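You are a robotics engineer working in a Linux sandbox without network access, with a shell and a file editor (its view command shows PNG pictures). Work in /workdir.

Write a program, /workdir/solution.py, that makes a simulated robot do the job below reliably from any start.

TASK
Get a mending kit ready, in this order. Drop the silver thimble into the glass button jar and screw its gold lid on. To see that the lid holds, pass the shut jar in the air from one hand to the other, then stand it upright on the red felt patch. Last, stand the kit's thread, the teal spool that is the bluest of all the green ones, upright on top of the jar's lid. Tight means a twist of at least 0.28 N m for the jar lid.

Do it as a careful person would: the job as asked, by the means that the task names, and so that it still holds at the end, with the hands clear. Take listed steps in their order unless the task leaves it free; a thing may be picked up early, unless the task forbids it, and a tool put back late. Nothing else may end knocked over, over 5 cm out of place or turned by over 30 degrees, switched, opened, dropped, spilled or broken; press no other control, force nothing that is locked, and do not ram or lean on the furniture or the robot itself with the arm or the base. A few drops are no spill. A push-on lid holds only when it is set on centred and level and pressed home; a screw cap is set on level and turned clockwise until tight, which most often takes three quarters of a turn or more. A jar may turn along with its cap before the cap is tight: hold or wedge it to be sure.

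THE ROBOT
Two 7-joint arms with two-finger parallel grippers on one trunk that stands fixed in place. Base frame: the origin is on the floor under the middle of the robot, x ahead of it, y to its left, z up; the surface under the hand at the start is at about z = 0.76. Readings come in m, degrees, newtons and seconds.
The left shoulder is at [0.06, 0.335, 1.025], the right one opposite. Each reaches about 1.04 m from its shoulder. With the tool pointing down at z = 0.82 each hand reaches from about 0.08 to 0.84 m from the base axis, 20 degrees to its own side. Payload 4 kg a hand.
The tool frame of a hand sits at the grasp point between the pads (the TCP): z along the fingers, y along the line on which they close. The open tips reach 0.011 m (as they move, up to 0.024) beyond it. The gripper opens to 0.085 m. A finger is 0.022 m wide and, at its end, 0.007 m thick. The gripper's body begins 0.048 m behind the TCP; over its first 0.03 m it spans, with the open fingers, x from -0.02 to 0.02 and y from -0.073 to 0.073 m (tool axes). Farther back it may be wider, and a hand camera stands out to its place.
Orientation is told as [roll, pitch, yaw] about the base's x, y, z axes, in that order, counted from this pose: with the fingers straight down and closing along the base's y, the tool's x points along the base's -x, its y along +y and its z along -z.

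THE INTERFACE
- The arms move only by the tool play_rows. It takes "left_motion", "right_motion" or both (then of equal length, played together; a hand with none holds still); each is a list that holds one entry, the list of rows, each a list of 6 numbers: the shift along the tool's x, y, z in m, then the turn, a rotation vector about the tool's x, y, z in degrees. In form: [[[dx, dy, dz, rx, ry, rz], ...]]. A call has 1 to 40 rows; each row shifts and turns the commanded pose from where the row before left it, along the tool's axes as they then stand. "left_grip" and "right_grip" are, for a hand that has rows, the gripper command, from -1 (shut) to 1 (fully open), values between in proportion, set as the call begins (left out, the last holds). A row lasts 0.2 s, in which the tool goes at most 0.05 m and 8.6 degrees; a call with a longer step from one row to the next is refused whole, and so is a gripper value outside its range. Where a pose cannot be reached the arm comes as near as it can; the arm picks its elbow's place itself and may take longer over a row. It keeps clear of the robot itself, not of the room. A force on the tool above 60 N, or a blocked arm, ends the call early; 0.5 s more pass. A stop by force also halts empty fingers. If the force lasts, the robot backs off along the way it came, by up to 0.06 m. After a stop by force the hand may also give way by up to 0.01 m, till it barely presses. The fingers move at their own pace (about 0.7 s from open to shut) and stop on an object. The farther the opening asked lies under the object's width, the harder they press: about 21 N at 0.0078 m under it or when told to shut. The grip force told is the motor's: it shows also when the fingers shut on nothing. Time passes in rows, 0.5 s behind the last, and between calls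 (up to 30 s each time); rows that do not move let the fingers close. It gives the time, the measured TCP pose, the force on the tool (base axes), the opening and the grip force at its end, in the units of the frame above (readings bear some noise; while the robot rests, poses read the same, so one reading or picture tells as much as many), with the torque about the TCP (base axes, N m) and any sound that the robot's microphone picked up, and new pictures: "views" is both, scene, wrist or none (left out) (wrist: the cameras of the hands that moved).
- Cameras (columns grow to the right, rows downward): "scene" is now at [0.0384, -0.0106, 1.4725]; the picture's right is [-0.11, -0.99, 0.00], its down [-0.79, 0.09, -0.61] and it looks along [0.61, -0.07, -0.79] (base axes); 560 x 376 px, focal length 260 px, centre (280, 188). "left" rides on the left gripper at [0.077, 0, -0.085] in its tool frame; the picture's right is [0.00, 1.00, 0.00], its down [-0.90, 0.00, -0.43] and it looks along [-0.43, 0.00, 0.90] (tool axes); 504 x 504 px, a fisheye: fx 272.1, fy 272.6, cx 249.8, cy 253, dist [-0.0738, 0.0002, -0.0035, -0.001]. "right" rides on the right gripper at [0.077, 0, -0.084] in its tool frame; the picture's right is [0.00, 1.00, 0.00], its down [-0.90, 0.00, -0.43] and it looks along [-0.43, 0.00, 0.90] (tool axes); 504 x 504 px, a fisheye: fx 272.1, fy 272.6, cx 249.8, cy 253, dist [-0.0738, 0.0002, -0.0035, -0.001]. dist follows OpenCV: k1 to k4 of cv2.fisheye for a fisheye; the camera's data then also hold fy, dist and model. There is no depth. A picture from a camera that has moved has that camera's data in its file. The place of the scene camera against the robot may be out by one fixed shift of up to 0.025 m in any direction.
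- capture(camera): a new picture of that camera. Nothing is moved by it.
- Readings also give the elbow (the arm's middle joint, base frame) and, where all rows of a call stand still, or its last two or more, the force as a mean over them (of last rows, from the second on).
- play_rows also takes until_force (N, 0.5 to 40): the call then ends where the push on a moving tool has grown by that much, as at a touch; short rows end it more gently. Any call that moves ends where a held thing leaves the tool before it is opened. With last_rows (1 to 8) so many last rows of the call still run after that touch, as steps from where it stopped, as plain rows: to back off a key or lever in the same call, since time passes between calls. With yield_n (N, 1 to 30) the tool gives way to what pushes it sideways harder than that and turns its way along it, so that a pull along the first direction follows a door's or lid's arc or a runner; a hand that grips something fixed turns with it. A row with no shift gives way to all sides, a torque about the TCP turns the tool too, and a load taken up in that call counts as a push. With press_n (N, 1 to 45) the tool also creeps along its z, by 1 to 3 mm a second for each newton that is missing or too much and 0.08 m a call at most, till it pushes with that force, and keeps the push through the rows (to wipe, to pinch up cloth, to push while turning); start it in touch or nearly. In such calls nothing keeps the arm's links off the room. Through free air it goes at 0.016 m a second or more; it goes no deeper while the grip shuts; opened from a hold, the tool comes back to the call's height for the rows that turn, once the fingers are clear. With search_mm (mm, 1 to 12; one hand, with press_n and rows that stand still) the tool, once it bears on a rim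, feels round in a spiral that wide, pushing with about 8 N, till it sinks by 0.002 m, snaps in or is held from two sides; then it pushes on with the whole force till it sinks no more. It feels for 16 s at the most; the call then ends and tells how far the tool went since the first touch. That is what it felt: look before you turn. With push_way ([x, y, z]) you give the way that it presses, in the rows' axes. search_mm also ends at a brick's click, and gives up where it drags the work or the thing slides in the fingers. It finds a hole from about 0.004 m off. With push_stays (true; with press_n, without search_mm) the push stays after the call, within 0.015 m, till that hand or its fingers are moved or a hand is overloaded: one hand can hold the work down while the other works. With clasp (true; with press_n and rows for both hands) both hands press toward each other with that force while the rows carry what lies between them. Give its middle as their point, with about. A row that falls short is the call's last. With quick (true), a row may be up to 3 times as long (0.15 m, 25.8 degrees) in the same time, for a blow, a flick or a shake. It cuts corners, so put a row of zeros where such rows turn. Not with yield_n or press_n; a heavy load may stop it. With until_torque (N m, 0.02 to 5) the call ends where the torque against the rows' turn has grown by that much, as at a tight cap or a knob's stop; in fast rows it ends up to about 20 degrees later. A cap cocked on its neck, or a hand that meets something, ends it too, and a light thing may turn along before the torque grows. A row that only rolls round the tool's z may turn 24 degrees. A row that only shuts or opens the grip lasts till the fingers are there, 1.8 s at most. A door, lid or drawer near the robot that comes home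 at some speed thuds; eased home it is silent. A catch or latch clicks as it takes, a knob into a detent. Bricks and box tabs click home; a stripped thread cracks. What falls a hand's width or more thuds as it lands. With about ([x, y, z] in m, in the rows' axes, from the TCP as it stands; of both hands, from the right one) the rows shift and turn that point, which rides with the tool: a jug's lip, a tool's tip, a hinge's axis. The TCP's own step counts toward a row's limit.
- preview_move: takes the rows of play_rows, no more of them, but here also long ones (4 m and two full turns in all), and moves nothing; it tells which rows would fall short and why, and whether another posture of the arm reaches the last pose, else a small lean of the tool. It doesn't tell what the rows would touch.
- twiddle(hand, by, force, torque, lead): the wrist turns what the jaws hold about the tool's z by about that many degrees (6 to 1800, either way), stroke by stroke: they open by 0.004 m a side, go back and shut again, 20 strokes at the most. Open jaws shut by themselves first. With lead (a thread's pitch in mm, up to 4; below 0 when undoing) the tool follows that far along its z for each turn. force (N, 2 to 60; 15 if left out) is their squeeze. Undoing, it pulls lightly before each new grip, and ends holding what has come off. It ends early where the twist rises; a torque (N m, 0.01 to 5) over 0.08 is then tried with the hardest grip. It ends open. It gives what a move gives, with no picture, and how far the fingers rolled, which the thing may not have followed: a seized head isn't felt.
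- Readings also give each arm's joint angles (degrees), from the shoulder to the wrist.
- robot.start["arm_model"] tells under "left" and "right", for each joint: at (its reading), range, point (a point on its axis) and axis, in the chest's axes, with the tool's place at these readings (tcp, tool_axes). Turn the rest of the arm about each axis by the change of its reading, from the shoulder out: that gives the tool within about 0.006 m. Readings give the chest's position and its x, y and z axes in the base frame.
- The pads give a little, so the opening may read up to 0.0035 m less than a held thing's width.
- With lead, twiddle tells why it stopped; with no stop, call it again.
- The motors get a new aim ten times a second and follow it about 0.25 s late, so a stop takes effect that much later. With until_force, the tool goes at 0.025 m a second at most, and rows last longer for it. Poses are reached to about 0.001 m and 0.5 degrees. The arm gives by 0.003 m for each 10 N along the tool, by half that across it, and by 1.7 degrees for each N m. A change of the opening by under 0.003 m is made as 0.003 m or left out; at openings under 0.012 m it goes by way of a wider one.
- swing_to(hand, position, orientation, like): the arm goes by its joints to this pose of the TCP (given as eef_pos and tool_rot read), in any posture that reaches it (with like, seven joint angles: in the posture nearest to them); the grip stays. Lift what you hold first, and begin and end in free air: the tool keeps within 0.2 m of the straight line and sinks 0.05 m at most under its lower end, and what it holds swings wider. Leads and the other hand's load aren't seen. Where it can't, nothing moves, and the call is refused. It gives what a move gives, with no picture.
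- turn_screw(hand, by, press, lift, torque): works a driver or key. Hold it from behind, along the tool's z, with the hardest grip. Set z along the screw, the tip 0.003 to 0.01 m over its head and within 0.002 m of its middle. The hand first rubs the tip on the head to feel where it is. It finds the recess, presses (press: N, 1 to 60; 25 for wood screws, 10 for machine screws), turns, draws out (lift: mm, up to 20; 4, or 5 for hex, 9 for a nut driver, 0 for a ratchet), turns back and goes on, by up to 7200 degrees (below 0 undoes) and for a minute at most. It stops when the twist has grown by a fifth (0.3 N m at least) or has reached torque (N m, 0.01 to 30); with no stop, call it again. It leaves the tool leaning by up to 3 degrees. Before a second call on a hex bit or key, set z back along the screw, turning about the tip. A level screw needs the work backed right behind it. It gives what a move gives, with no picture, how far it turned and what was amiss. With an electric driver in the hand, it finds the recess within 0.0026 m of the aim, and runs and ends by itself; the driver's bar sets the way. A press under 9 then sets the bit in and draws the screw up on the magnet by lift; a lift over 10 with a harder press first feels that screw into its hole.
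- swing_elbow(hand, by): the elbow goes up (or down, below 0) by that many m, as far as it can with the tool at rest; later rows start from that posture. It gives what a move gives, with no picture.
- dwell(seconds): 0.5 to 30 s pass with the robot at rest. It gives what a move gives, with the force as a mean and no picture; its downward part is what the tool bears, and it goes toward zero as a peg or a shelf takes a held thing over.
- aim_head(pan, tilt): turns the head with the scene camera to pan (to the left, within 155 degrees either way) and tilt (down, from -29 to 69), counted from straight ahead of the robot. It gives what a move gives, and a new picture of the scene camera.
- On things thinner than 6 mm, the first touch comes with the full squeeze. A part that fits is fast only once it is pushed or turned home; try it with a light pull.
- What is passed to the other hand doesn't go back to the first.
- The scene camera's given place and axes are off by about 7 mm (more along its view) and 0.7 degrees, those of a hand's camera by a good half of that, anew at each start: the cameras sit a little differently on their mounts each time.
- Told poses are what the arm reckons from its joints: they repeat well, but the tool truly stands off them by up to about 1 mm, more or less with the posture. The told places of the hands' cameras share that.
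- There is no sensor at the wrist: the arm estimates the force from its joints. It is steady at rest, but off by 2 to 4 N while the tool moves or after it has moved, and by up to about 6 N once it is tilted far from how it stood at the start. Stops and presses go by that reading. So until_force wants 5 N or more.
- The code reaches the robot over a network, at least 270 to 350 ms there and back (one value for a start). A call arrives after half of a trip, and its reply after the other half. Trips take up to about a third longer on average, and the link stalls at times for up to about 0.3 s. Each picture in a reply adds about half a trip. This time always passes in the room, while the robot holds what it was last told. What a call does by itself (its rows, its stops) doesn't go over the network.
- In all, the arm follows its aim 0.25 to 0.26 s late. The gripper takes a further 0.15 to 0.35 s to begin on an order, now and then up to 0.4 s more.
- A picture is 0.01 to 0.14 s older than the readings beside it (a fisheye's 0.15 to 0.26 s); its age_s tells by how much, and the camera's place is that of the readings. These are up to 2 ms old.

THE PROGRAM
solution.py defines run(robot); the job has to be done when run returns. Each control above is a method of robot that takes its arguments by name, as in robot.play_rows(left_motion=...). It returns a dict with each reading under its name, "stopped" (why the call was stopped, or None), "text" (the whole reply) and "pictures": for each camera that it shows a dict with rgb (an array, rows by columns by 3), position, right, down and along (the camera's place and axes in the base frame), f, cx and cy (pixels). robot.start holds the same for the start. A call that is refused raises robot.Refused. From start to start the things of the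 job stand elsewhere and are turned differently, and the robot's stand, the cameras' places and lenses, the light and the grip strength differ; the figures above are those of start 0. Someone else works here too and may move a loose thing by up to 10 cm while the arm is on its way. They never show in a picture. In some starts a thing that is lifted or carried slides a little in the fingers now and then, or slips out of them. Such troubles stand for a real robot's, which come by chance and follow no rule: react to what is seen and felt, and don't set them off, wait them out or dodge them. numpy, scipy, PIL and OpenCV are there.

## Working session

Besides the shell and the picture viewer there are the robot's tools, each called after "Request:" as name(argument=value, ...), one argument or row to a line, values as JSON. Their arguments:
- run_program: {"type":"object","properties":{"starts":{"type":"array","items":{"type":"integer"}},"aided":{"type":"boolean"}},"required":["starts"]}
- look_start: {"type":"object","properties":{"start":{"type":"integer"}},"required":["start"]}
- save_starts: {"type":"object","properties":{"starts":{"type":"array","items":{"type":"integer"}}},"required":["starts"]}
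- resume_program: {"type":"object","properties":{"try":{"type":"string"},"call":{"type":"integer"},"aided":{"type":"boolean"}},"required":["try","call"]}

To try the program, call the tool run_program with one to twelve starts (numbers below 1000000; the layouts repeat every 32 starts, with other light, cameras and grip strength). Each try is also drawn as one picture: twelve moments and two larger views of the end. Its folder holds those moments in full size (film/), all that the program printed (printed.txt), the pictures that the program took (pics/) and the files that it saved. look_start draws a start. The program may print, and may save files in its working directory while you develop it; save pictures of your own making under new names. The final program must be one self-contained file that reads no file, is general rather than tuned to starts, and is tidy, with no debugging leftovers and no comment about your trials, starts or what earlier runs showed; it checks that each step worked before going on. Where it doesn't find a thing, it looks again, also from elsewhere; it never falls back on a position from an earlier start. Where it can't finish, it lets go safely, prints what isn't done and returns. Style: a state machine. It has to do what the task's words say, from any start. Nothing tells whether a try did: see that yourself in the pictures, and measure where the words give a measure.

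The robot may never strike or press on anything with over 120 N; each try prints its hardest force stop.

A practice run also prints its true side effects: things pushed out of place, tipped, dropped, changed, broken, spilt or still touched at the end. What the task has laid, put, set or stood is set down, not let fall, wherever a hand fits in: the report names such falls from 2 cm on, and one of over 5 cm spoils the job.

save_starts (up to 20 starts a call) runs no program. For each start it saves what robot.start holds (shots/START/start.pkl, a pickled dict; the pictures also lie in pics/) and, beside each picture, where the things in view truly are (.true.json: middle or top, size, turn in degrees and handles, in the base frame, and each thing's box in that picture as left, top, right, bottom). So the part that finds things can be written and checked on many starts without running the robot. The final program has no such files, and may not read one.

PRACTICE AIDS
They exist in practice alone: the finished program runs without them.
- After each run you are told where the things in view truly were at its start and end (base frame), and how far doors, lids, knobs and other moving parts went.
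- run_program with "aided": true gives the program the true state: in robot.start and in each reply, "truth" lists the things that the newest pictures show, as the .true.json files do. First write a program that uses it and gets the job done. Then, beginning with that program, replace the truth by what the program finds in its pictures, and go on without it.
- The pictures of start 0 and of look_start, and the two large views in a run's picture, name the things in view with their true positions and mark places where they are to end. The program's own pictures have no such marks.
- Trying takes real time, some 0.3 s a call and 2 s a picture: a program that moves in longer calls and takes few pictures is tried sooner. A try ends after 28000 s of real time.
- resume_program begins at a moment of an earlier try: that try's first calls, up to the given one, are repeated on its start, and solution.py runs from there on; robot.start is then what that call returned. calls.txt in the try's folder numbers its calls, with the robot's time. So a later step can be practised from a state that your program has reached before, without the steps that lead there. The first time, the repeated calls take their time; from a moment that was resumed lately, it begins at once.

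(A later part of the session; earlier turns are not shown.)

Request:
run_program(
  starts=[33,34,35,36,37,38,39,40,41,42,43,44],
  aided=true,
)

```text
start 33: the program ran to its end; ended at 507 s after 222 calls; force stops 0; side effects: bobbin empty was pushed out of place; picture: runs/015_start33/film.png
truly, at the start (base frame, m): thimble middle [0.562, -0.029, 0.771], turned -108.0 degrees; button jar middle [0.625, -0.124, 0.809], turned -67.0 degrees; felt patch middle [0.451, 0.161, 0.761], turned 119.0 degrees; thread spool middle [0.908, 0.039, 0.778], turned 31.0 degrees; jar lid middle [0.52, -0.2, 0.767], turned -90.0 degrees; moss green thread spool middle [0.718, 0.178, 0.775], turned 34.0 degrees; button middle [0.639, -0.126, 0.769], turned 53.0 degrees
truly, at the end (base frame, m): thimble middle [0.59, -0.086, 0.768], turned -2.0 degrees; button jar middle [0.452, 0.161, 0.812], turned -110.0 degrees; felt patch middle [0.451, 0.161, 0.761], turned 119.0 degrees; thread spool middle [0.452, 0.161, 0.892], turned -120.0 degrees; jar lid middle [0.452, 0.161, 0.857], turned 0.0 degrees; stitch length dial middle [0.794, 0.551, 0.978], turned to -20.0 degrees (shut -60.0, open 60.0); tailors chalk middle [0.702, -0.37, 0.763], turned -70.0 degrees; steel bobbin middle [0.45, 0.171, 0.78], turned 156.0 degrees; felt patch middle [0.721, 0.385, 0.761], turned -85.0 degrees; stitch pattern dial middle [0.794, 0.551, 0.895], turned to -60.0 degrees (shut -60.0, open 60.0); button middle [0.457, 0.174, 0.772], turned 50.0 degrees; button middle [0.699, -0.287, 0.766], turned 10.0 degrees; button middle [0.443, 0.171, 0.769], turned -30.0 degrees; button middle [0.466, 0.163, 0.769], turned -70.0 degrees; button middle [0.439, 0.158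, 0.772], turned 90.0 degrees; handwheel middle [0.855, 0.481, 0.975], turned to -0.0 degrees (shut 0.0, open 360.0)
truly, parts that move: stitch length dial turns from -60 (shut) to 60 (open) degrees: -20 at the start, -20 to -20 on the way, -20 at the end; stitch pattern dial turns from -60 (shut) to 60 (open) degrees: -60 at the start, -60 to -60 on the way, -60 at the end; handwheel turns from 0 (shut) to 360 (open) degrees: -0 at the start, -0 to -0 on the way, -0 at the end; bobbin winder shaft turns from 0 (shut) to 360 (open) degrees: 0 at the start, 0 to 0 on the way, 0 at the end; power switch slides from 0 (shut) to 22 (open) mm: 0 at the start, 0 to 0 on the way, 0 at the end; bobbin winder lever slides from 0 (shut) to 20 (open) mm: 0 at the start, 0 to 0 on the way, 0 at the end; speed slider slides from 0 (shut) to 40 (open) mm: 0 at the start, 0 to 0 on the way, 0 at the end; lint roller drum turns from 0 (shut) to 360 (open) degrees: 0 at the start, 0 to 0 on the way, 0 at the end
# 0 SCENARIO ('stand_spool', 1, 0.4) /workdir/runs/015_start33
# 17 pick_thimble: the thimble slipped out of the fingers
# 136 The lid is tight at 0.46 N m.
# 172 fetch_spool: the spool slipped out of the fingers
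# 194 stand_spool: the spool slipped out of the fingers
# 222 The mending kit is ready.

start 34: the program ran to its end; ended at 269 s after 115 calls; force stops 0; side effects: spool c1 was dropped, not set down; picture: runs/015_start34/film.png
truly, at the start (base frame, m): thimble middle [0.662, 0.189, 0.771], turned -111.0 degrees; button jar middle [0.624, -0.056, 0.809], turned 145.0 degrees; felt patch middle [0.483, 0.41, 0.761], turned -97.0 degrees; thread spool middle [0.908, 0.039, 0.778], turned 31.0 degrees; jar lid middle [0.52, -0.2, 0.767], turned -90.0 degrees
truly, at the end (base frame, m): thimble middle [0.487, 0.415, 0.785], turned -168.0 degrees; button jar middle [0.484, 0.41, 0.812], turned 132.0 degrees; felt patch middle [0.483, 0.41, 0.761], turned -97.0 degrees; thread spool middle [0.992, 0.089, 0.778], turned 30.0 degrees; jar lid middle [0.484, 0.41, 0.857], turned 33.0 degrees; button middle [0.494, 0.4, 0.772], turned -68.0 degrees; button middle [0.47, 0.407, 0.772], turned -108.0 degrees; button middle [0.475, 0.42, 0.769], turned 132.0 degrees; button middle [0.48, 0.397, 0.769], turned 172.0 degrees; stitch length dial middle [0.794, 0.551, 0.978], turned to -20.0 degrees (shut -60.0, open 60.0); tailors chalk middle [0.702, -0.369, 0.763], turned -70.0 degrees; felt patch middle [0.72, 0.385, 0.761], turned -85.0 degrees; stitch pattern dial middle [0.794, 0.551, 0.895], turned to -60.0 degrees (shut -60.0, open 60.0); button middle [0.699, -0.287, 0.766], turned 10.0 degrees; lint roller middle [0.769, 0.296, 0.785], turned 1.0 degrees; handwheel middle [0.855, 0.481, 0.975], turned to -0.0 degrees (shut 0.0, open 360.0)
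truly, parts that move: stitch length dial turns from -60 (shut) to 60 (open) degrees: -20 at the start, -20 to -20 on the way, -20 at the end; stitch pattern dial turns from -60 (shut) to 60 (open) degrees: -60 at the start, -60 to -60 on the way, -60 at the end; handwheel turns from 0 (shut) to 360 (open) degrees: -0 at the start, -0 to -0 on the way, -0 at the end; bobbin winder shaft turns from 0 (shut) to 360 (open) degrees: 0 at the start, 0 to 0 on the way, 0 at the end; power switch slides from 0 (shut) to 22 (open) mm: 0 at the start, 0 to 0 on the way, 0 at the end; bobbin winder lever slides from 0 (shut) to 20 (open) mm: 0 at the start, 0 to 0 on the way, 0 at the end; speed slider slides from 0 (shut) to 40 (open) mm: 0 at the start, 0 to 0 on the way, 0 at the end; lint roller drum turns from 0 (shut) to 360 (open) degrees: 0 at the start, 0 to 0 on the way, 0 at the end
# 0 SCENARIO ('fetch_spool', 1, 0.4) /workdir/runs/015_start34
# 70 The lid is tight at 0.50 N m.
# 106 fetch_spool: the spool slipped out of the fingers
# 115 Stopped: the thing to pick up is out of reach. Not done: spool on the lid

start 35: the program ran to its end; ended at 413 s after 188 calls; force stops 0; side effects: none; picture: runs/015_start35/film.png
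truly, at the start (base frame, m): thimble middle [0.469, 0.128, 0.771], turned 104.0 degrees; button jar middle [0.463, -0.137, 0.809], turned 14.0 degrees; felt patch middle [0.42, 0.258, 0.761], turned 176.0 degrees; thread spool middle [0.858, -0.011, 0.778], turned 31.0 degrees; jar lid middle [0.47, -0.25, 0.767], turned -90.0 degrees; button middle [0.45, -0.14, 0.769], turned 174.0 degrees; button middle [0.473, -0.147, 0.769], turned -146.0 degrees; moss green thread spool middle [0.668, 0.128, 0.775], turned 34.0 degrees; button middle [0.459, -0.15, 0.766], turned 94.0 degrees; button middle [0.467, -0.124, 0.769], turned 134.0 degrees; button middle [0.453, -0.127, 0.766], turned 54.0 degrees; button middle [0.476, -0.134, 0.766], turned 14.0 degrees; forest green thread spool middle [0.696, 0.145, 0.775], turned 33.0 degrees; forest green thread spool middle [0.701, 0.044, 0.775], turned 33.0 degrees; lint roller middle [0.719, 0.246, 0.785], turned 1.0 degrees; forest green thread spool middle [0.728, 0.058, 0.775], turned 33.0 degrees
truly, at the end (base frame, m): thimble middle [0.421, 0.258, 0.783], turned -129.0 degrees; button jar middle [0.418, 0.258, 0.812], turned 10.0 degrees; felt patch middle [0.42, 0.258, 0.761], turned 176.0 degrees; thread spool middle [0.418, 0.257, 0.892], turned -173.0 degrees; jar lid middle [0.418, 0.258, 0.857], turned 9.0 degrees; stitch length dial middle [0.744, 0.501, 0.978], turned to -20.0 degrees (shut -60.0, open 60.0); stitch pattern dial middle [0.744, 0.501, 0.895], turned to -60.0 degrees (shut -60.0, open 60.0); button middle [0.425, 0.273, 0.772], turned 134.0 degrees; tailors chalk middle [0.652, -0.42, 0.763], turned -70.0 degrees; button middle [0.431, 0.26, 0.769], turned 9.0 degrees; button middle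 [0.409, 0.268, 0.769], turned 49.0 degrees; button middle [0.43, 0.245, 0.772], turned -154.0 degrees; button middle [0.404, 0.255, 0.772], turned 170.0 degrees; button middle [0.645, -0.338, 0.766], turned 11.0 degrees; handwheel middle [0.805, 0.431, 0.975], turned to -0.0 degrees (shut 0.0, open 360.0); button middle [0.413, 0.245, 0.769], turned 89.0 degrees
truly, parts that move: stitch length dial turns from -60 (shut) to 60 (open) degrees: -20 at the start, -20 to -20 on the way, -20 at the end; stitch pattern dial turns from -60 (shut) to 60 (open) degrees: -60 at the start, -60 to -60 on the way, -60 at the end; bobbin winder shaft turns from 0 (shut) to 360 (open) degrees: 0 at the start, 0 to 0 on the way, 0 at the end; handwheel turns from 0 (shut) to 360 (open) degrees: -0 at the start, -0 to -0 on the way, -0 at the end; bobbin winder lever slides from 0 (shut) to 20 (open) mm: 0 at the start, 0 to 0 on the way, 0 at the end; power switch slides from 0 (shut) to 22 (open) mm: 0 at the start, 0 to 0 on the way, 0 at the end; speed slider slides from 0 (shut) to 40 (open) mm: 0 at the start, 0 to 0 on the way, 0 at the end; lint roller drum turns from 0 (shut) to 360 (open) degrees: 0 at the start, 0 to 0 on the way, 0 at the end
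# 0 SCENARIO ('fetch_spool', 2, 0.3) /workdir/runs/015_start35
# 27 pick_thimble: the thimble slipped out of the fingers
# 95 The lid is tight at 0.45 N m.
# 132 fetch_spool: the spool slipped out of the fingers
# 149 fetch_spool: the left arm fell 0.667 m short
# 188 The mending kit is ready.

start 36: the program ran to its end; ended at 491 s after 162 calls; force stops 0; side effects: none; picture: runs/015_start36/film.png
truly, at the start (base frame, m): thimble middle [0.367, 0.149, 0.771], turned -169.0 degrees; button jar middle [0.631, -0.026, 0.809], turned 65.0 degrees; felt patch middle [0.531, 0.22, 0.761], turned -32.0 degrees; thread spool middle [0.858, 0.089, 0.778], turned 31.0 degrees; jar lid middle [0.47, -0.15, 0.767], turned -90.0 degrees; button middle [0.647, -0.162, 0.766], turned -90.0 degrees; button middle [0.649, -0.237, 0.766], turned 10.0 degrees; moss green thread spool middle [0.668, 0.228, 0.775], turned 34.0 degrees; button middle [0.658, -0.189, 0.766], turned -40.0 degrees; button middle [0.625, -0.039, 0.769], turned -135.0 degrees; button tray middle [0.67, -0.2, 0.769], turned -87.0 degrees; button middle [0.674, -0.212, 0.766], turned 110.0 degrees; button middle [0.617, -0.027, 0.766], turned 105.0 degrees; button middle [0.623, -0.015, 0.769], turned -175.0 degrees; tailors chalk middle [0.652, -0.32, 0.763], turned -70.0 degrees; forest green thread spool middle [0.696, 0.245, 0.775], turned 33.0 degrees
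truly, at the end (base frame, m): thimble middle [0.629, -0.025, 0.782], turned -154.0 degrees; button jar middle [0.63, -0.025, 0.809], turned 67.0 degrees; felt patch middle [0.531, 0.22, 0.761], turned -32.0 degrees; thread spool middle [0.858, 0.089, 0.778], turned 31.0 degrees; jar lid middle [0.447, -0.19, 0.767], turned -175.0 degrees; tailors chalk middle [0.652, -0.32, 0.763], turned -70.0 degrees; felt patch middle [0.671, 0.435, 0.761], turned -85.0 degrees; lint roller middle [0.719, 0.346, 0.785], turned 1.0 degrees; handwheel middle [0.805, 0.531, 0.975], turned to -0.0 degrees (shut 0.0, open 360.0); button middle [0.649, -0.237, 0.766], turned 10.0 degrees; linen square middle [0.654, -0.623, 0.773], its own corners [[0.52, -0.502, 0.773], [0.528, -0.739, 0.774], [0.771, -0.736, 0.773], [0.764, -0.499, 0.774]], 100% lying open; moss green thread spool middle [0.668, 0.228, 0.775], turned 34.0 degrees; pressing mat middle [0.65, -0.62, 0.766], turned -89.0 degrees; forest green thread spool middle [0.696, 0.245, 0.775], turned 33.0 degrees; sponge middle [0.765, -0.42, 0.776]; button middle [0.692, -0.238, 0.766], turned 160.0 degrees
truly, parts that move: stitch length dial turns from -60 (shut) to 60 (open) degrees: -20 at the start, -20 to -20 on the way, -20 at the end; handwheel turns from 0 (shut) to 360 (open) degrees: -0 at the start, -0 to -0 on the way, -0 at the end; stitch pattern dial turns from -60 (shut) to 60 (open) degrees: -60 at the start, -60 to -60 on the way, -60 at the end; power switch slides from 0 (shut) to 22 (open) mm: 0 at the start, 0 to 0 on the way, 0 at the end; lint roller drum turns from 0 (shut) to 360 (open) degrees: 0 at the start, 0 to 0 on the way, 0 at the end
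# 0 SCENARIO ('seat_lid', 2, 0.3) /workdir/runs/015_start36
# 56 seat_lid: the lid slipped out of the fingers
# 96 seat_lid: the lid did not sink onto the neck
# 106 seat_lid: the lid did not sink onto the neck
# 115 seat_lid: the lid did not sink onto the neck
# 123 seat_lid: the lid did not sink onto the neck
# 131 seat_lid: the lid did not sink onto the neck
# 139 seat_lid: the lid did not sink onto the neck
# 148 seat_lid: the lid did not sink onto the neck
# 162 Stopped: seat_lid was tried too often. Not done: lid on the jar, lid tight, jar passed from hand to hand, jar on the patch, spool on the lid

start 37: the program ran to its end; ended at 333 s after 157 calls; force stops 0; side effects: none; picture: runs/015_start37/film.png
truly, at the start (base frame, m): thimble middle [0.361, -0.054, 0.771], turned 168.0 degrees; button jar middle [0.536, -0.063, 0.809], turned 123.0 degrees; felt patch middle [0.417, 0.326, 0.761], turned 9.0 degrees; thread spool middle [0.858, -0.011, 0.778], turned 31.0 degrees; jar lid middle [0.47, -0.25, 0.767], turned -90.0 degrees; moss green thread spool middle [0.668, 0.128, 0.775], turned 34.0 degrees; button middle [0.522, -0.064, 0.769], turned -117.0 degrees; button middle [0.544, -0.075, 0.769], turned -77.0 degrees
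truly, at the end (base frame, m): thimble middle [0.408, 0.344, 0.783], turned -179.0 degrees; button jar middle [0.415, 0.327, 0.812], turned 118.0 degrees; felt patch middle [0.417, 0.326, 0.761], turned 9.0 degrees; thread spool middle [0.413, 0.326, 0.892], turned 155.0 degrees; jar lid middle [0.415, 0.327, 0.857], turned 8.0 degrees; stitch length dial middle [0.744, 0.501, 0.978], turned to -20.0 degrees (shut -60.0, open 60.0); button middle [0.422, 0.339, 0.772], turned -42.0 degrees; button middle [0.428, 0.326, 0.769], turned -161.0 degrees; button middle [0.408, 0.339, 0.769], turned 118.0 degrees; button middle [0.421, 0.314, 0.772], turned -82.0 degrees; button middle [0.4, 0.326, 0.772], turned -123.0 degrees; button middle [0.407, 0.315, 0.769], turned 158.0 degrees; stitch pattern dial middle [0.744, 0.501, 0.895], turned to -60.0 degrees (shut -60.0, open 60.0); tailors chalk middle [0.652, -0.42, 0.763], turned -70.0 degrees; button middle [0.649, -0.337, 0.766], turned 10.0 degrees; handwheel middle [0.805, 0.431, 0.975], turned to -0.0 degrees (shut 0.0, open 360.0)
truly, parts that move: stitch length dial turns from -60 (shut) to 60 (open) degrees: -20 at the start, -20 to -20 on the way, -20 at the end; stitch pattern dial turns from -60 (shut) to 60 (open) degrees: -60 at the start, -60 to -60 on the way, -60 at the end; bobbin winder shaft turns from 0 (shut) to 360 (open) degrees: 0 at the start, 0 to 0 on the way, 0 at the end; handwheel turns from 0 (shut) to 360 (open) degrees: -0 at the start, -0 to -0 on the way, -0 at the end; bobbin winder lever slides from 0 (shut) to 20 (open) mm: 0 at the start, 0 to 0 on the way, 0 at the end; power switch slides from 0 (shut) to 22 (open) mm: 0 at the start, 0 to 0 on the way, 0 at the end; speed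 slider slides from 0 (shut) to 40 (open) mm: 0 at the start, 0 to 0 on the way, 0 at the end; snap press lever turns from 0 (shut) to 32 (open) degrees: -0 at the start, -0 to -0 on the way, -0 at the end
# 0 SCENARIO ('stand_spool', 2, 0.6) /workdir/runs/015_start37
# 76 The lid is tight at 0.47 N m.
# 129 stand_spool: the spool slipped out of the fingers
# 157 The mending kit is ready.

start 38: the program ran to its end; ended at 430 s after 146 calls; force stops 0; side effects: button jar/cap is still touched; picture: runs/015_start38/film.png
truly, at the start (base frame, m): thimble middle [0.51, 0.335, 0.771], turned 132.0 degrees; button jar middle [0.484, -0.038, 0.809], turned 43.0 degrees; felt patch middle [0.456, 0.488, 0.761], turned -38.0 degrees; thread spool middle [0.858, 0.089, 0.778], turned 31.0 degrees; jar lid middle [0.47, -0.15, 0.767], turned -90.0 degrees; button middle [0.474, -0.047, 0.769], turned -157.0 degrees; button middle [0.481, -0.025, 0.769], turned 163.0 degrees; button middle [0.471, -0.034, 0.766], turned 83.0 degrees; button middle [0.497, -0.042, 0.769], turned -117.0 degrees
truly, at the end (base frame, m): thimble middle [0.486, -0.03, 0.782], turned 84.0 degrees; button jar middle [0.483, -0.037, 0.809], turned 43.0 degrees; felt patch middle [0.456, 0.488, 0.761], turned -38.0 degrees; thread spool middle [0.858, 0.089, 0.778], turned 31.0 degrees; jar lid middle [0.535, 0.114, 0.865], turned 48.0 degrees; button middle [0.48, -0.023, 0.769], turned 164.0 degrees; button middle [0.493, -0.027, 0.766], turned 44.0 degrees; button middle [0.496, -0.04, 0.769], turned -116.0 degrees; button middle [0.47, -0.033, 0.766], turned 84.0 degrees; forest green thread spool middle [0.701, 0.144, 0.775], turned 33.0 degrees;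 moss green thread spool middle [0.668, 0.228, 0.775], turned 34.0 degrees; button middle [0.473, -0.046, 0.769], turned -156.0 degrees; button middle [0.487, -0.05, 0.766], turned 124.0 degrees; taped bottle green thread spool middle [0.709, 0.066, 0.777], turned 34.0 degrees; forest green thread spool middle [0.728, 0.158, 0.775], turned 33.0 degrees; taped bottle green thread spool middle [0.736, 0.086, 0.777], turned 34.0 degrees
truly, parts that move: stitch length dial turns from -60 (shut) to 60 (open) degrees: -20 at the start, -20 to -20 on the way, -20 at the end; handwheel turns from 0 (shut) to 360 (open) degrees: -0 at the start, -0 to -0 on the way, -0 at the end; stitch pattern dial turns from -60 (shut) to 60 (open) degrees: -60 at the start, -60 to -60 on the way, -60 at the end; bobbin winder shaft turns from 0 (shut) to 360 (open) degrees: 0 at the start, 0 to 0 on the way, 0 at the end; bobbin winder lever slides from 0 (shut) to 20 (open) mm: 0 at the start, 0 to 0 on the way, 0 at the end; power switch slides from 0 (shut) to 22 (open) mm: 0 at the start, 0 to 0 on the way, 0 at the end; lint roller drum turns from 0 (shut) to 360 (open) degrees: 0 at the start, 0 to 0 on the way, 0 at the end
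# 0 SCENARIO ('seat_lid', 1, -2) /workdir/runs/015_start38
# 45 seat_lid: the lid slipped out of the fingers
# 83 seat_lid: the lid did not sink onto the neck
# 91 seat_lid: the lid did not sink onto the neck
# 99 seat_lid: the lid did not sink onto the neck
# 107 seat_lid: the lid did not sink onto the neck
# 117 seat_lid: the lid did not sink onto the neck
# 127 seat_lid: the lid did not sink onto the neck
# 137 seat_lid: the lid did not sink onto the neck
# 145 letting go: swing_to was refused: it found no way there; nothing moved
# 146 letting go: the right arm was stopped in row 25 (left hand): the arm was blocked (hand on the other arm); the commanded pose is now the measured one
# 146 Stopped: seat_lid was tried too often. Not done: lid on the jar, lid tight, jar passed from hand to hand, jar on the patch, spool on the lid

start 39: the program ran to its end; ended at 427 s after 193 calls; force stops 0; side effects: none; picture: runs/015_start39/film.png
truly, at the start (base frame, m): thimble middle [0.569, -0.053, 0.771], turned -179.0 degrees; button jar middle [0.385, -0.103, 0.809], turned 170.0 degrees; felt patch middle [0.399, 0.374, 0.761], turned -92.0 degrees; thread spool middle [0.858, 0.039, 0.778], turned 31.0 degrees; jar lid middle [0.47, -0.2, 0.767], turned -90.0 degrees; button middle [0.376, -0.114, 0.769], turned -70.0 degrees; button middle [0.399, -0.105, 0.769], turned -30.0 degrees; button middle [0.39, -0.116, 0.766], turned -150.0 degrees; button middle [0.38, -0.09, 0.769], turned 10.0 degrees; button middle [0.371, -0.101, 0.766], turned 170.0 degrees; button middle [0.394, -0.092, 0.766], turned -110.0 degrees; moss green thread spool middle [0.668, 0.178, 0.775], turned 34.0 degrees; button middle [0.647, -0.212, 0.766],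 turned -90.0 degrees; button middle [0.649, -0.287, 0.766], turned 10.0 degrees; button middle [0.658, -0.239, 0.766], turned -40.0 degrees; forest green thread spool middle [0.696, 0.195, 0.775], turned 33.0 degrees
truly, at the end (base frame, m): thimble middle [0.402, 0.361, 0.785], turned -131.0 degrees; button jar middle [0.398, 0.375, 0.812], turned -162.0 degrees; felt patch middle [0.399, 0.374, 0.761], turned -92.0 degrees; thread spool middle [0.397, 0.375, 0.892], turned -11.0 degrees; jar lid middle [0.398, 0.375, 0.857], turned 101.0 degrees; button middle [0.411, 0.379, 0.772], turned -2.0 degrees; button middle [0.401, 0.389, 0.769], turned -82.0 degrees; button middle [0.408, 0.366, 0.769], turned -122.0 degrees; button middle [0.388, 0.386, 0.772], turned 38.0 degrees; button middle [0.396, 0.361, 0.772], turned -42.0 degrees; button middle [0.385, 0.371, 0.769], turned -162.0 degrees; stitch length dial middle [0.744, 0.551, 0.978], turned to -20.0 degrees (shut -60.0, open 60.0); tailors chalk middle [0.652, -0.37, 0.763], turned -70.0 degrees; felt patch middle [0.671, 0.385, 0.761], turned -85.0 degrees; handwheel middle [0.805, 0.481, 0.975], turned to -0.0 degrees (shut 0.0, open 360.0); button middle [0.649, -0.287, 0.766], turned 10.0 degrees
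truly, parts that move: stitch length dial turns from -60 (shut) to 60 (open) degrees: -20 at the start, -20 to -20 on the way, -20 at the end; stitch pattern dial turns from -60 (shut) to 60 (open) degrees: -60 at the start, -60 to -60 on the way, -60 at the end; handwheel turns from 0 (shut) to 360 (open) degrees: -0 at the start, -0 to -0 on the way, -0 at the end; power switch slides from 0 (shut) to 22 (open) mm: 0 at the start, 0 to 0 on the way, 0 at the end; snap press lever turns from 0 (shut) to 32 (open) degrees: -0 at the start, -0 to -0 on the way, -0 at the end
# 0 SCENARIO ('unscrew',) /workdir/runs/015_start39
# 77 The lid is tight at 0.61 N m.
# 137 The lid is tight at 0.52 N m.
# 193 The mending kit is ready.

start 40: the program ran to its end; ended at 334 s after 152 calls; force stops 0; side effects: none; picture: runs/015_start40/film.png
truly, at the start (base frame, m): thimble middle [0.583, -0.039, 0.771], turned -79.0 degrees; button jar middle [0.442, -0.017, 0.809], turned 48.0 degrees; felt patch middle [0.549, 0.393, 0.761], turned -139.0 degrees; thread spool middle [0.908, -0.011, 0.778], turned 31.0 degrees; jar lid middle [0.52, -0.25, 0.767], turned -90.0 degrees; button middle [0.438, -0.004, 0.769], turned 168.0 degrees; button middle [0.451, -0.007, 0.766], turned 48.0 degrees; button middle [0.428, -0.014, 0.766], turned 88.0 degrees; button middle [0.456, -0.02, 0.769], turned -112.0 degrees; button middle [0.433, -0.027, 0.769], turned -152.0 degrees; moss green thread spool middle [0.718, 0.128, 0.775], turned 34.0 degrees; forest green thread spool middle [0.746, 0.145, 0.775], turned 33.0 degrees; lint roller middle [0.769, 0.246, 0.785], turned 1.0 degrees; forest green thread spool middle [0.751, 0.044, 0.775], turned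 33.0 degrees
truly, at the end (base frame, m): thimble middle [0.541, 0.386, 0.785], turned -38.0 degrees; button jar middle [0.55, 0.391, 0.812], turned 93.0 degrees; felt patch middle [0.549, 0.393, 0.761], turned -139.0 degrees; thread spool middle [0.552, 0.39, 0.892], turned -110.0 degrees; jar lid middle [0.55, 0.391, 0.857], turned 41.0 degrees; button middle [0.537, 0.397, 0.772], turned -148.0 degrees; button middle [0.55, 0.377, 0.772], turned -107.0 degrees; button middle [0.538, 0.383, 0.769], turned 133.0 degrees; button middle [0.562, 0.398, 0.772], turned -68.0 degrees; button middle [0.549, 0.404, 0.769], turned 93.0 degrees; button middle [0.562, 0.384, 0.769], turned 173.0 degrees; stitch length dial middle [0.794, 0.501, 0.978], turned to -20.0 degrees (shut -60.0, open 60.0); tailors chalk middle [0.702, -0.42, 0.763], turned -70.0 degrees; stitch pattern dial middle [0.794, 0.501, 0.895], turned to -60.0 degrees (shut -60.0, open 60.0); button middle [0.699, -0.337, 0.766], turned 10.0 degrees; felt patch middle [0.721, 0.335, 0.761], turned -85.0 degrees
truly, parts that move: stitch length dial turns from -60 (shut) to 60 (open) degrees: -20 at the start, -20 to -20 on the way, -20 at the end; stitch pattern dial turns from -60 (shut) to 60 (open) degrees: -60 at the start, -60 to -60 on the way, -60 at the end; bobbin winder shaft turns from 0 (shut) to 360 (open) degrees: 0 at the start, 0 to 0 on the way, 0 at the end; power switch slides from 0 (shut) to 22 (open) mm: 0 at the start, 0 to 0 on the way, 0 at the end; bobbin winder lever slides from 0 (shut) to 20 (open) mm: 0 at the start, 0 to 0 on the way, 0 at the end; handwheel turns from 0 (shut) to 360 (open) degrees: -0 at the start, -0 to -0 on the way, -0 at the end; speed slider slides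 from 0 (shut) to 40 (open) mm: 0 at the start, 0 to 0 on the way, 0 at the end; lint roller drum turns from 0 (shut) to 360 (open) degrees: 0 at the start, 0 to 0 on the way, 0 at the end
# 0 SCENARIO ('stand_spool', 1, -3) /workdir/runs/015_start40
# 73 The lid is tight at 0.54 N m.
# 125 stand_spool: the spool slipped out of the fingers
# 152 The mending kit is ready.

start 41: the program ran to its end; ended at 345 s after 158 calls; force stops 0; side effects: none; picture: runs/015_start41/film.png
truly, at the start (base frame, m): thimble middle [0.424, -0.16, 0.771], turned -71.0 degrees; button jar middle [0.506, -0.038, 0.809], turned -70.0 degrees; felt patch middle [0.473, 0.273, 0.761], turned 60.0 degrees; thread spool middle [0.858, -0.011, 0.778], turned 31.0 degrees; jar lid middle [0.47, -0.25, 0.767], turned -90.0 degrees; button middle [0.497, -0.049, 0.769], turned 130.0 degrees; button middle [0.52, -0.04, 0.769], turned 50.0 degrees; button middle [0.501, -0.025, 0.769], turned 90.0 degrees; button middle [0.647, -0.262, 0.766], turned -90.0 degrees; button middle [0.658, -0.289, 0.766], turned -40.0 degrees; button tray middle [0.67, -0.3, 0.769], turned -87.0 degrees; button middle [0.649, -0.337, 0.766], turned 10.0 degrees; button middle [0.689, -0.266, 0.766], turned 60.0 degrees; button middle [0.674, -0.312, 0.766], turned 110.0 degrees; moss green thread spool middle [0.668, 0.128, 0.775], turned 34.0 degrees
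truly, at the end (base frame, m): thimble middle [0.472, 0.28, 0.785], turned 115.0 degrees; button jar middle [0.475, 0.273, 0.812], turned -63.0 degrees; felt patch middle [0.473, 0.273, 0.761], turned 60.0 degrees; thread spool middle [0.475, 0.272, 0.892], turned -16.0 degrees; jar lid middle [0.475, 0.273, 0.857], turned 20.0 degrees; stitch length dial middle [0.744, 0.501, 0.978], turned to -20.0 degrees (shut -60.0, open 60.0); button middle [0.47, 0.285, 0.772], turned 97.0 degrees; button middle [0.483, 0.285, 0.769], turned -23.0 degrees; button middle [0.49, 0.272, 0.772], turned 57.0 degrees; stitch pattern dial middle [0.744, 0.501, 0.895], turned to -60.0 degrees (shut -60.0, open 60.0); button middle [0.462, 0.273, 0.769], turned 17.0 degrees; button middle [0.469, 0.261, 0.772], turned 137.0 degrees; button middle [0.482, 0.261, 0.769], turned -63.0 degrees; tailors chalk middle [0.652, -0.419, 0.763], turned -70.0 degrees; button middle [0.649, -0.337, 0.766], turned 10.0 degrees; handwheel middle [0.805, 0.431, 0.975], turned to -0.0 degrees (shut 0.0, open 360.0)
truly, parts that move: stitch length dial turns from -60 (shut) to 60 (open) degrees: -20 at the start, -20 to -20 on the way, -20 at the end; stitch pattern dial turns from -60 (shut) to 60 (open) degrees: -60 at the start, -60 to -60 on the way, -60 at the end; bobbin winder shaft turns from 0 (shut) to 360 (open) degrees: 0 at the start, 0 to 0 on the way, 0 at the end; handwheel turns from 0 (shut) to 360 (open) degrees: -0 at the start, -0 to -0 on the way, -0 at the end; power switch slides from 0 (shut) to 22 (open) mm: 0 at the start, 0 to 0 on the way, 0 at the end; speed slider slides from 0 (shut) to 40 (open) mm: 0 at the start, 0 to 0 on the way, 0 at the end; lint roller drum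 turns from 0 (shut) to 360 (open) degrees: 0 at the start, 0 to 0 on the way, 0 at the end
# 0 SCENARIO ('miss',) /workdir/runs/015_start41
# 25 check_thimble: the thimble is not in the jar
# 102 The lid is tight at 0.42 N m.
# 158 The mending kit is ready.

start 42: the program ran to its end; ended at 381 s after 169 calls; force stops 0; side effects: none; picture: runs/015_start42/film.png
truly, at the start (base frame, m): thimble middle [0.446, 0.046, 0.771], turned -122.0 degrees; button jar middle [0.362, -0.054, 0.809], turned 153.0 degrees; felt patch middle [0.416, 0.438, 0.761], turned 45.0 degrees; thread spool middle [0.858, 0.039, 0.778], turned 31.0 degrees; jar lid middle [0.47, -0.2, 0.767], turned -90.0 degrees; button middle [0.374, -0.06, 0.769], turned -47.0 degrees; button middle [0.363, -0.068, 0.766], turned -167.0 degrees; button middle [0.35, -0.062, 0.769], turned -87.0 degrees; button middle [0.374, -0.047, 0.766], turned -127.0 degrees; button middle [0.361, -0.04, 0.769], turned -7.0 degrees; button middle [0.647, -0.212, 0.766], turned -90.0 degrees; button middle [0.658, -0.239, 0.766], turned -40.0 degrees; button middle [0.649, -0.287, 0.766], turned 10.0 degrees; button tray middle [0.67, -0.25, 0.769], turned -87.0 degrees; button middle [0.674, -0.262, 0.766], turned 110.0 degrees; button middle [0.689, -0.216, 0.766], turned 60.0 degrees
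truly, at the end (base frame, m): thimble middle [0.418, 0.438, 0.785], turned -80.0 degrees; button jar middle [0.419, 0.437, 0.812], turned -157.0 degrees; felt patch middle [0.416, 0.438, 0.761], turned 45.0 degrees; thread spool middle [0.42, 0.437, 0.892], turned 2.0 degrees; jar lid middle [0.419, 0.437, 0.857], turned -140.0 degrees; button middle [0.432, 0.442, 0.772], turned 3.0 degrees; button middle [0.417, 0.423, 0.772], turned -37.0 degrees; button middle [0.43, 0.429, 0.769], turned -117.0 degrees; button middle [0.408, 0.445, 0.772], turned 43.0 degrees; button middle [0.421, 0.451, 0.769], turned -77.0 degrees; button middle [0.406, 0.432, 0.769], turned -157.0 degrees; stitch length dial middle [0.744, 0.551, 0.978], turned to -20.0 degrees (shut -60.0, open 60.0); tailors chalk middle [0.652, -0.37, 0.763], turned -70.0 degrees; stitch pattern dial middle [0.744, 0.551, 0.895], turned to -60.0 degrees (shut -60.0, open 60.0); felt patch middle [0.671, 0.385, 0.761], turned -85.0 degrees; handwheel middle [0.805, 0.481, 0.975], turned to -0.0 degrees (shut 0.0, open 360.0)
truly, parts that move: stitch length dial turns from -60 (shut) to 60 (open) degrees: -20 at the start, -20 to -20 on the way, -20 at the end; stitch pattern dial turns from -60 (shut) to 60 (open) degrees: -60 at the start, -60 to -60 on the way, -60 at the end; handwheel turns from 0 (shut) to 360 (open) degrees: -0 at the start, -0 to -0 on the way, -0 at the end; power switch slides from 0 (shut) to 22 (open) mm: 0 at the start, 0 to 0 on the way, 0 at the end; bobbin winder shaft turns from 0 (shut) to 360 (open) degrees: 0 at the start, 0 to 0 on the way, 0 at the end; snap press lever turns from 0 (shut) to 32 (open) degrees: -0 at the start, -0 to -0 on the way, -0 at the end
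# 0 SCENARIO ('seat_lid', 1, -4) /workdir/runs/015_start42
# 46 seat_lid: the lid slipped out of the fingers
# 113 The lid is tight at 0.47 N m.
# 169 The mending kit is ready.

start 43: the program ran to its end; ended at 322 s after 149 calls; force stops 0; side effects: none; picture: runs/015_start43/film.png
truly, at the start (base frame, m): thimble middle [0.569, -0.022, 0.771], turned -34.0 degrees; button jar middle [0.467, -0.118, 0.809], turned -132.0 degrees; felt patch middle [0.555, 0.138, 0.761], turned 68.0 degrees; thread spool middle [0.858, -0.011, 0.778], turned 31.0 degrees; jar lid middle [0.47, -0.25, 0.767], turned -90.0 degrees; button middle [0.471, -0.131, 0.769], turned -12.0 degrees; button middle [0.476, -0.108, 0.769], turned 28.0 degrees; moss green thread spool middle [0.668, 0.128, 0.775], turned 34.0 degrees; forest green thread spool middle [0.696, 0.145, 0.775], turned 33.0 degrees; lint roller middle [0.719, 0.246, 0.785], turned 1.0 degrees; button middle [0.647, -0.262, 0.766], turned -90.0 degrees; button middle [0.658, -0.289, 0.766], turned -40.0 degrees; forest green thread spool middle [0.701, 0.044, 0.775], turned 33.0 degrees; button middle [0.649, -0.337, 0.766], turned 10.0 degrees; button tray middle [0.67, -0.3, 0.769], turned -87.0 degrees
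truly, at the end (base frame, m): thimble middle [0.555, 0.134, 0.785], turned -21.0 degrees; button jar middle [0.556, 0.135, 0.812], turned -113.0 degrees; felt patch middle [0.555, 0.138, 0.761], turned 68.0 degrees; thread spool middle [0.557, 0.134, 0.892], turned -11.0 degrees; jar lid middle [0.556, 0.135, 0.857], turned 26.0 degrees; stitch length dial middle [0.744, 0.501, 0.978], turned to -20.0 degrees (shut -60.0, open 60.0); stitch pattern dial middle [0.744, 0.501, 0.895], turned to -60.0 degrees (shut -60.0, open 60.0); tailors chalk middle [0.652, -0.419, 0.763], turned -70.0 degrees; button middle [0.649, -0.337, 0.766], turned 10.0 degrees; handwheel middle [0.805, 0.431, 0.975], turned to -0.0 degrees (shut 0.0, open 360.0); bobbin winder lever middle [0.787, 0.542, 1.043], slid to 0.0 (shut 0.0, open 0.02); felt patch middle [0.67, 0.335, 0.761], turned -85.0 degrees; button middle [0.658, -0.289, 0.766], turned -40.0 degrees; button middle [0.674, -0.312, 0.766], turned 110.0 degrees; button middle [0.692, -0.338, 0.766], turned 160.0 degrees; button tray middle [0.67, -0.3, 0.769], turned -87.0 degrees
truly, parts that move: stitch length dial turns from -60 (shut) to 60 (open) degrees: -20 at the start, -20 to -20 on the way, -20 at the end; stitch pattern dial turns from -60 (shut) to 60 (open) degrees: -60 at the start, -60 to -60 on the way, -60 at the end; bobbin winder shaft turns from 0 (shut) to 360 (open) degrees: 0 at the start, 0 to 0 on the way, 0 at the end; handwheel turns from 0 (shut) to 360 (open) degrees: -0 at the start, -0 to -0 on the way, -0 at the end; bobbin winder lever slides from 0 (shut) to 20 (open) mm: 0 at the start, 0 to 0 on the way, 0 at the end; power switch slides from 0 (shut) to 22 (open) mm: 0 at the start, 0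 to 0 on the way, 0 at the end; speed slider slides from 0 (shut) to 40 (open) mm: 0 at the start, 0 to 0 on the way, 0 at the end; lint roller drum turns from 0 (shut) to 360 (open) degrees: 0 at the start, 0 to 0 on the way, 0 at the end
# 0 SCENARIO ('stand_jar', 1, 0.5) /workdir/runs/015_start43
# 69 The lid is tight at 0.49 N m.
# 82 stand_jar: the jar slipped out of the fingers
# 149 The mending kit is ready.

start 44: the program ran to its end; ended at 127 s after 64 calls; force stops 0; side effects: none; picture: runs/015_start44/film.png
truly, at the start (base frame, m): thimble middle [0.388, -0.103, 0.771], turned 40.0 degrees; button jar middle [0.551, -0.137, 0.809], turned 163.0 degrees; felt patch middle [0.439, 0.024, 0.761], turned -69.0 degrees; thread spool middle [0.858, 0.039, 0.778], turned 31.0 degrees; jar lid middle [0.47, -0.2, 0.767], turned -90.0 degrees; moss green thread spool middle [0.668, 0.178, 0.775], turned 34.0 degrees; forest green thread spool middle [0.701, 0.094, 0.775], turned 33.0 degrees; forest green thread spool middle [0.696, 0.195, 0.775], turned 33.0 degrees; button middle [0.541, -0.147, 0.769], turned -77.0 degrees; button middle [0.564, -0.141, 0.769], turned -37.0 degrees; taped bottle green thread spool middle [0.709, 0.016, 0.777], turned 34.0 degrees; forest green thread spool middle [0.728, 0.108, 0.775], turned 33.0 degrees; lint roller middle [0.719, 0.296, 0.785], turned 1.0 degrees; taped bottle green thread spool middle [0.736, 0.036, 0.777], turned 34.0 degrees; taped forest green thread spool middle [0.754, 0.126, 0.776], turned 33.0 degrees; taped jade green thread spool middle [0.764, 0.056, 0.777], turned 34.0 degrees
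truly, at the end (base frame, m): thimble middle [0.396, -0.085, 0.768], turned -159.0 degrees; button jar middle [0.551, -0.137, 0.809], turned 163.0 degrees; felt patch middle [0.439, 0.024, 0.761], turned -69.0 degrees; jar lid middle [0.47, -0.2, 0.767], turned -90.0 degrees; button middle [0.538, -0.133, 0.766], turned 163.0 degrees; button middle [0.541, -0.147, 0.769], turned -77.0 degrees; button middle [0.554, -0.151, 0.766], turned -157.0 degrees; button middle [0.564, -0.141, 0.769], turned -37.0 degrees; stitch length dial middle [0.744, 0.551, 0.978], turned to -20.0 degrees (shut -60.0, open 60.0); button middle [0.647, -0.212, 0.766], turned -90.0 degrees; felt patch middle [0.671, 0.385, 0.761], turned -85.0 degrees; handwheel middle [0.805, 0.481, 0.975], turned to -0.0 degrees (shut 0.0, open 360.0); button middle [0.658, -0.239, 0.766], turned -40.0 degrees; lint roller middle [0.719, 0.296, 0.785], turned 1.0 degrees; button tray middle [0.67, -0.25, 0.769], turned -87.0 degrees; button middle [0.649, -0.287, 0.766], turned 10.0 degrees
truly, parts that move: stitch length dial turns from -60 (shut) to 60 (open) degrees: -20 at the start, -20 to -20 on the way, -20 at the end; stitch pattern dial turns from -60 (shut) to 60 (open) degrees: -60 at the start, -60 to -60 on the way, -60 at the end; handwheel turns from 0 (shut) to 360 (open) degrees: -0 at the start, -0 to -0 on the way, -0 at the end; bobbin winder shaft turns from 0 (shut) to 360 (open) degrees: 0 at the start, 0 to 0 on the way, 0 at the end; bobbin winder lever slides from 0 (shut) to 20 (open) mm: 0 at the start, 0 to 0 on the way, 0 at the end; power switch slides from 0 (shut) to 22 (open) mm: 0 at the start, 0 to 0 on the way, 0 at the end; speed slider slides from 0 (shut) to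 40 (open) mm: 0 at the start, 0 to 0 on the way, 0 at the end
# 0 SCENARIO ('tumble',) /workdir/runs/015_start44
# 20 drop_thimble: the thimble slipped out of the fingers
# 23 recover: the right arm fell 0.084 m short
# 26 recover: the right arm fell 0.084 m short
# 29 recover: the right arm fell 0.085 m short
# 32 recover: the right arm fell 0.085 m short
# 35 recover: the right arm fell 0.085 m short
# 38 recover: the right arm fell 0.085 m short
# 41 recover: the right arm fell 0.084 m short
# 44 recover: the right arm fell 0.085 m short
# 47 recover: the right arm fell 0.085 m short
# 50 recover: the right arm fell 0.085 m short
# 53 recover: the right arm fell 0.084 m short
# 56 recover: the right arm fell 0.084 m short
# 59 recover: the right arm fell 0.085 m short
# 62 recover: the right arm fell 0.085 m short
# 64 letting go: the right arm fell 0.083 m short
# 64 Stopped: recover was tried too often. Not done: thimble in the jar, lid on the jar, lid tight, jar passed from hand to hand, jar on the patch, spool on the lid
```

```bash
cd /workdir && cat > sh.sh <<'E'
#!/bin/sh
# sh.sh RUN from to : calls of a run, shortened
awk -v a=$2 -v b=$3 '/^[0-9]+ /{n=$1} n>=a&&n<=b' runs/$1/out.txt | sed 's/; the commanded pose.*//; s/ Tz[-0-9.]*//; s/play_ //; s/ F\[[^]]*\]//; s/{.\(left\|right\)_grip[^}]*}//' | if [ -z "$4" ]; then sed 's/ q\[[^]]*\]//'; else cat; fi | cut -c1-${5:-210}
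E
chmod +x sh.sh; ./sh.sh 015_start33 14 82 | grep -v '^[0-9]* [lr] t'; ./sh.sh 015_start33 15 17; ls runs/015_start33/pics/*.png | head -30 | xargs -n1 basename | tr '\n' ' '
```

```text
14 LOOK right
   still_in [0.2 0.1] 0.86
   reach_in [1. 0.] room 0.020
      ~thimble [0.592, -0.085, 0.768] y-24.0 t97
!! pick_thimble: the thimble slipped out of the fingers
== recover
18 r dwell t47.9 [0.5631, -0.03, 0.8673] w0.0 17.5 {'seconds': 2} 
      ~thimble [0.59, -0.086, 0.768] y-2.0 t96
== pick_thimble
23 r aim_h t58.5 [0.4891, -0.4197, 1.0316] w0.0852 0.1 {'pan': 0, 'tilt': 50} 
25 LOOK right
   agree False thimble NONE of [([0.97, 0.29], 0.31), ([1.02, 0.28], 0.27), ([1.0, 0.24], 0.31), ([1.04, 0.17], 0.17), ([0.84, -0.25], 0.27), ([0.56, -0.53], 0.2), ([0.59, -0.08], 0.79)]
28 LOOK right
   agree False thimble NONE of [([0.97, 0.29], 0.31), ([1.02, 0.28], 0.27), ([1.0, 0.24], 0.31), ([1.04, 0.17], 0.17), ([0.84, -0.25], 0.27), ([0.56, -0.53], 0.2), ([0.59, -0.08], 0.79), ([0.59, -0.09], 0.6)]
31 LOOK left
   agree False thimble NONE of [([0.97, 0.29], 0.31), ([1.02, 0.28], 0.27), ([1.0, 0.24], 0.31), ([1.04, 0.17], 0.17), ([0.84, -0.25], 0.27), ([0.56, -0.53], 0.2), ([0.59, -0.08], 0.79), ([0.59, -0.09], 0.6), (
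34 LOOK left
   agree True thimble [ 0.5899 -0.0877  0.7683] ax103L s0.60 err[-0.1 -1.7  0.3] of [([0.97, 0.29], 0.31), ([1.02, 0.28], 0.27), ([1.0, 0.24], 0.31), ([1.04, 0.17], 0.17), ([0.84, -0.25], 0.27), ([0.56, -0.53],
38 LOOK right
   spot thimble NONE
40 r aim_h t100.7 [0.4908, -0.4212, 1.0294] w0.0852 0.0 {'pan': 0, 'tilt': 50} 
42 LOOK right
   agree False thimble NONE of [([0.97, 0.29], 0.31), ([1.02, 0.28], 0.28), ([1.0, 0.24], 0.31), ([0.84, -0.25], 0.26), ([0.56, -0.53], 0.2), ([0.59, -0.08], 0.79)]
45 LOOK right
   agree False thimble NONE of [([0.97, 0.29], 0.31), ([1.02, 0.28], 0.28), ([1.0, 0.24], 0.31), ([0.84, -0.25], 0.26), ([0.56, -0.53], 0.2), ([0.59, -0.08], 0.79)]
48 LOOK right
   agree False thimble NONE of [([0.97, 0.29], 0.31), ([1.02, 0.28], 0.28), ([1.0, 0.24], 0.31), ([0.84, -0.25], 0.26), ([0.56, -0.53], 0.2), ([0.59, -0.08], 0.79), ([0.96, 0.3], 0.67), ([0.99, 0.24], 0.63), ([
51 LOOK left
   agree False thimble NONE of [([0.97, 0.29], 0.31), ([1.02, 0.28], 0.28), ([1.0, 0.24], 0.31), ([0.84, -0.25], 0.26), ([0.56, -0.53], 0.2), ([0.59, -0.08], 0.79), ([0.96, 0.3], 0.67), ([0.99, 0.24], 0.63), ([
54 LOOK left
   agree False thimble NONE of [([0.97, 0.29], 0.31), ([1.02, 0.28], 0.28), ([1.0, 0.24], 0.31), ([0.84, -0.25], 0.26), ([0.56, -0.53], 0.2), ([0.59, -0.08], 0.79), ([0.96, 0.3], 0.67), ([0.99, 0.24], 0.63), ([
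57 LOOK left
   agree False thimble NONE of [([0.97, 0.29], 0.31), ([1.02, 0.28], 0.28), ([1.0, 0.24], 0.31), ([0.84, -0.25], 0.26), ([0.56, -0.53], 0.2), ([0.59, -0.08], 0.79), ([0.96, 0.3], 0.67), ([0.99, 0.24], 0.63), ([
   agree True thimble [0.9585 0.3033 0.771 ] ax0 s0.75 err[368.5 389.3   3. ] of [([0.97, 0.29], 0.31), ([1.02, 0.28], 0.28), ([1.0, 0.24], 0.31), ([0.84, -0.25], 0.26), ([0.56, -0.53], 0.2), ([0.59, -0.08], 0.
61 LOOK left
   spot thimble [1.0102 0.2962 0.771 ] ax0 s0.80 err[420.2 382.2   3. ]
64 LOOK left
   spot thimble [1.0101 0.2944 0.771 ] ax0 s0.66 err[420.1 380.4   3. ]
67 LOOK left
   still_in [-0.3 -0. ] 0.36
   reach_in [13. 51.] room 0.021
== drop_thimble
72 LOOK left
   spot jar [ 0.6249 -0.1255  0.809 ] ax0 s1.00 err[-0.1 -1.5  0. ]
74 LOOK left
   still_in [-0.2  0.1] 0.42
== check_thimble
77 LOOK left
   spot jar [ 0.6252 -0.1258  0.809 ] ax0 s0.95 err[ 0.2 -1.8  0. ]
== pick_lid
81 LOOK right
   spot lid [ 0.5196 -0.2007  0.7675] ax0 s0.99 err[-0.4 -0.7  0.5]
15 r t41.5 [0.5624, -0.0296, 0.7862] w0.0452 0.0 {'until_force': 12} 
   reach_in [1. 0.] room 0.020
16 r t43.3 [0.5623, -0.0287, 0.7871] w0.0172 24.1  
17 r t45.0 [0.563, -0.0301, 0.8673] w0.0 17.1  ['stopped in row 5 (right hand): the held thing left the tool
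      ~thimble [0.592, -0.085, 0.768] y-24.0 t97
!! pick_thimble: the thimble slipped out of the fingers
== recover
000_left.png 000_right.png 000_scene.png 005_left.png 006_right.png 007_scene.png 010_left.png 015_right.png 019_right.png 031_scene.png 033_right.png 037_right.png 041_left.png 045_left.png 051_right.png 054_scene.png 056_right.png 060_right.png 064_right.png 068_left.png 072_left.png 076_left.png 081_left.png 084_left.png 088_left.png 094_left.png 096_left.png 100_left.png 105_right.png 108_right.png 
```

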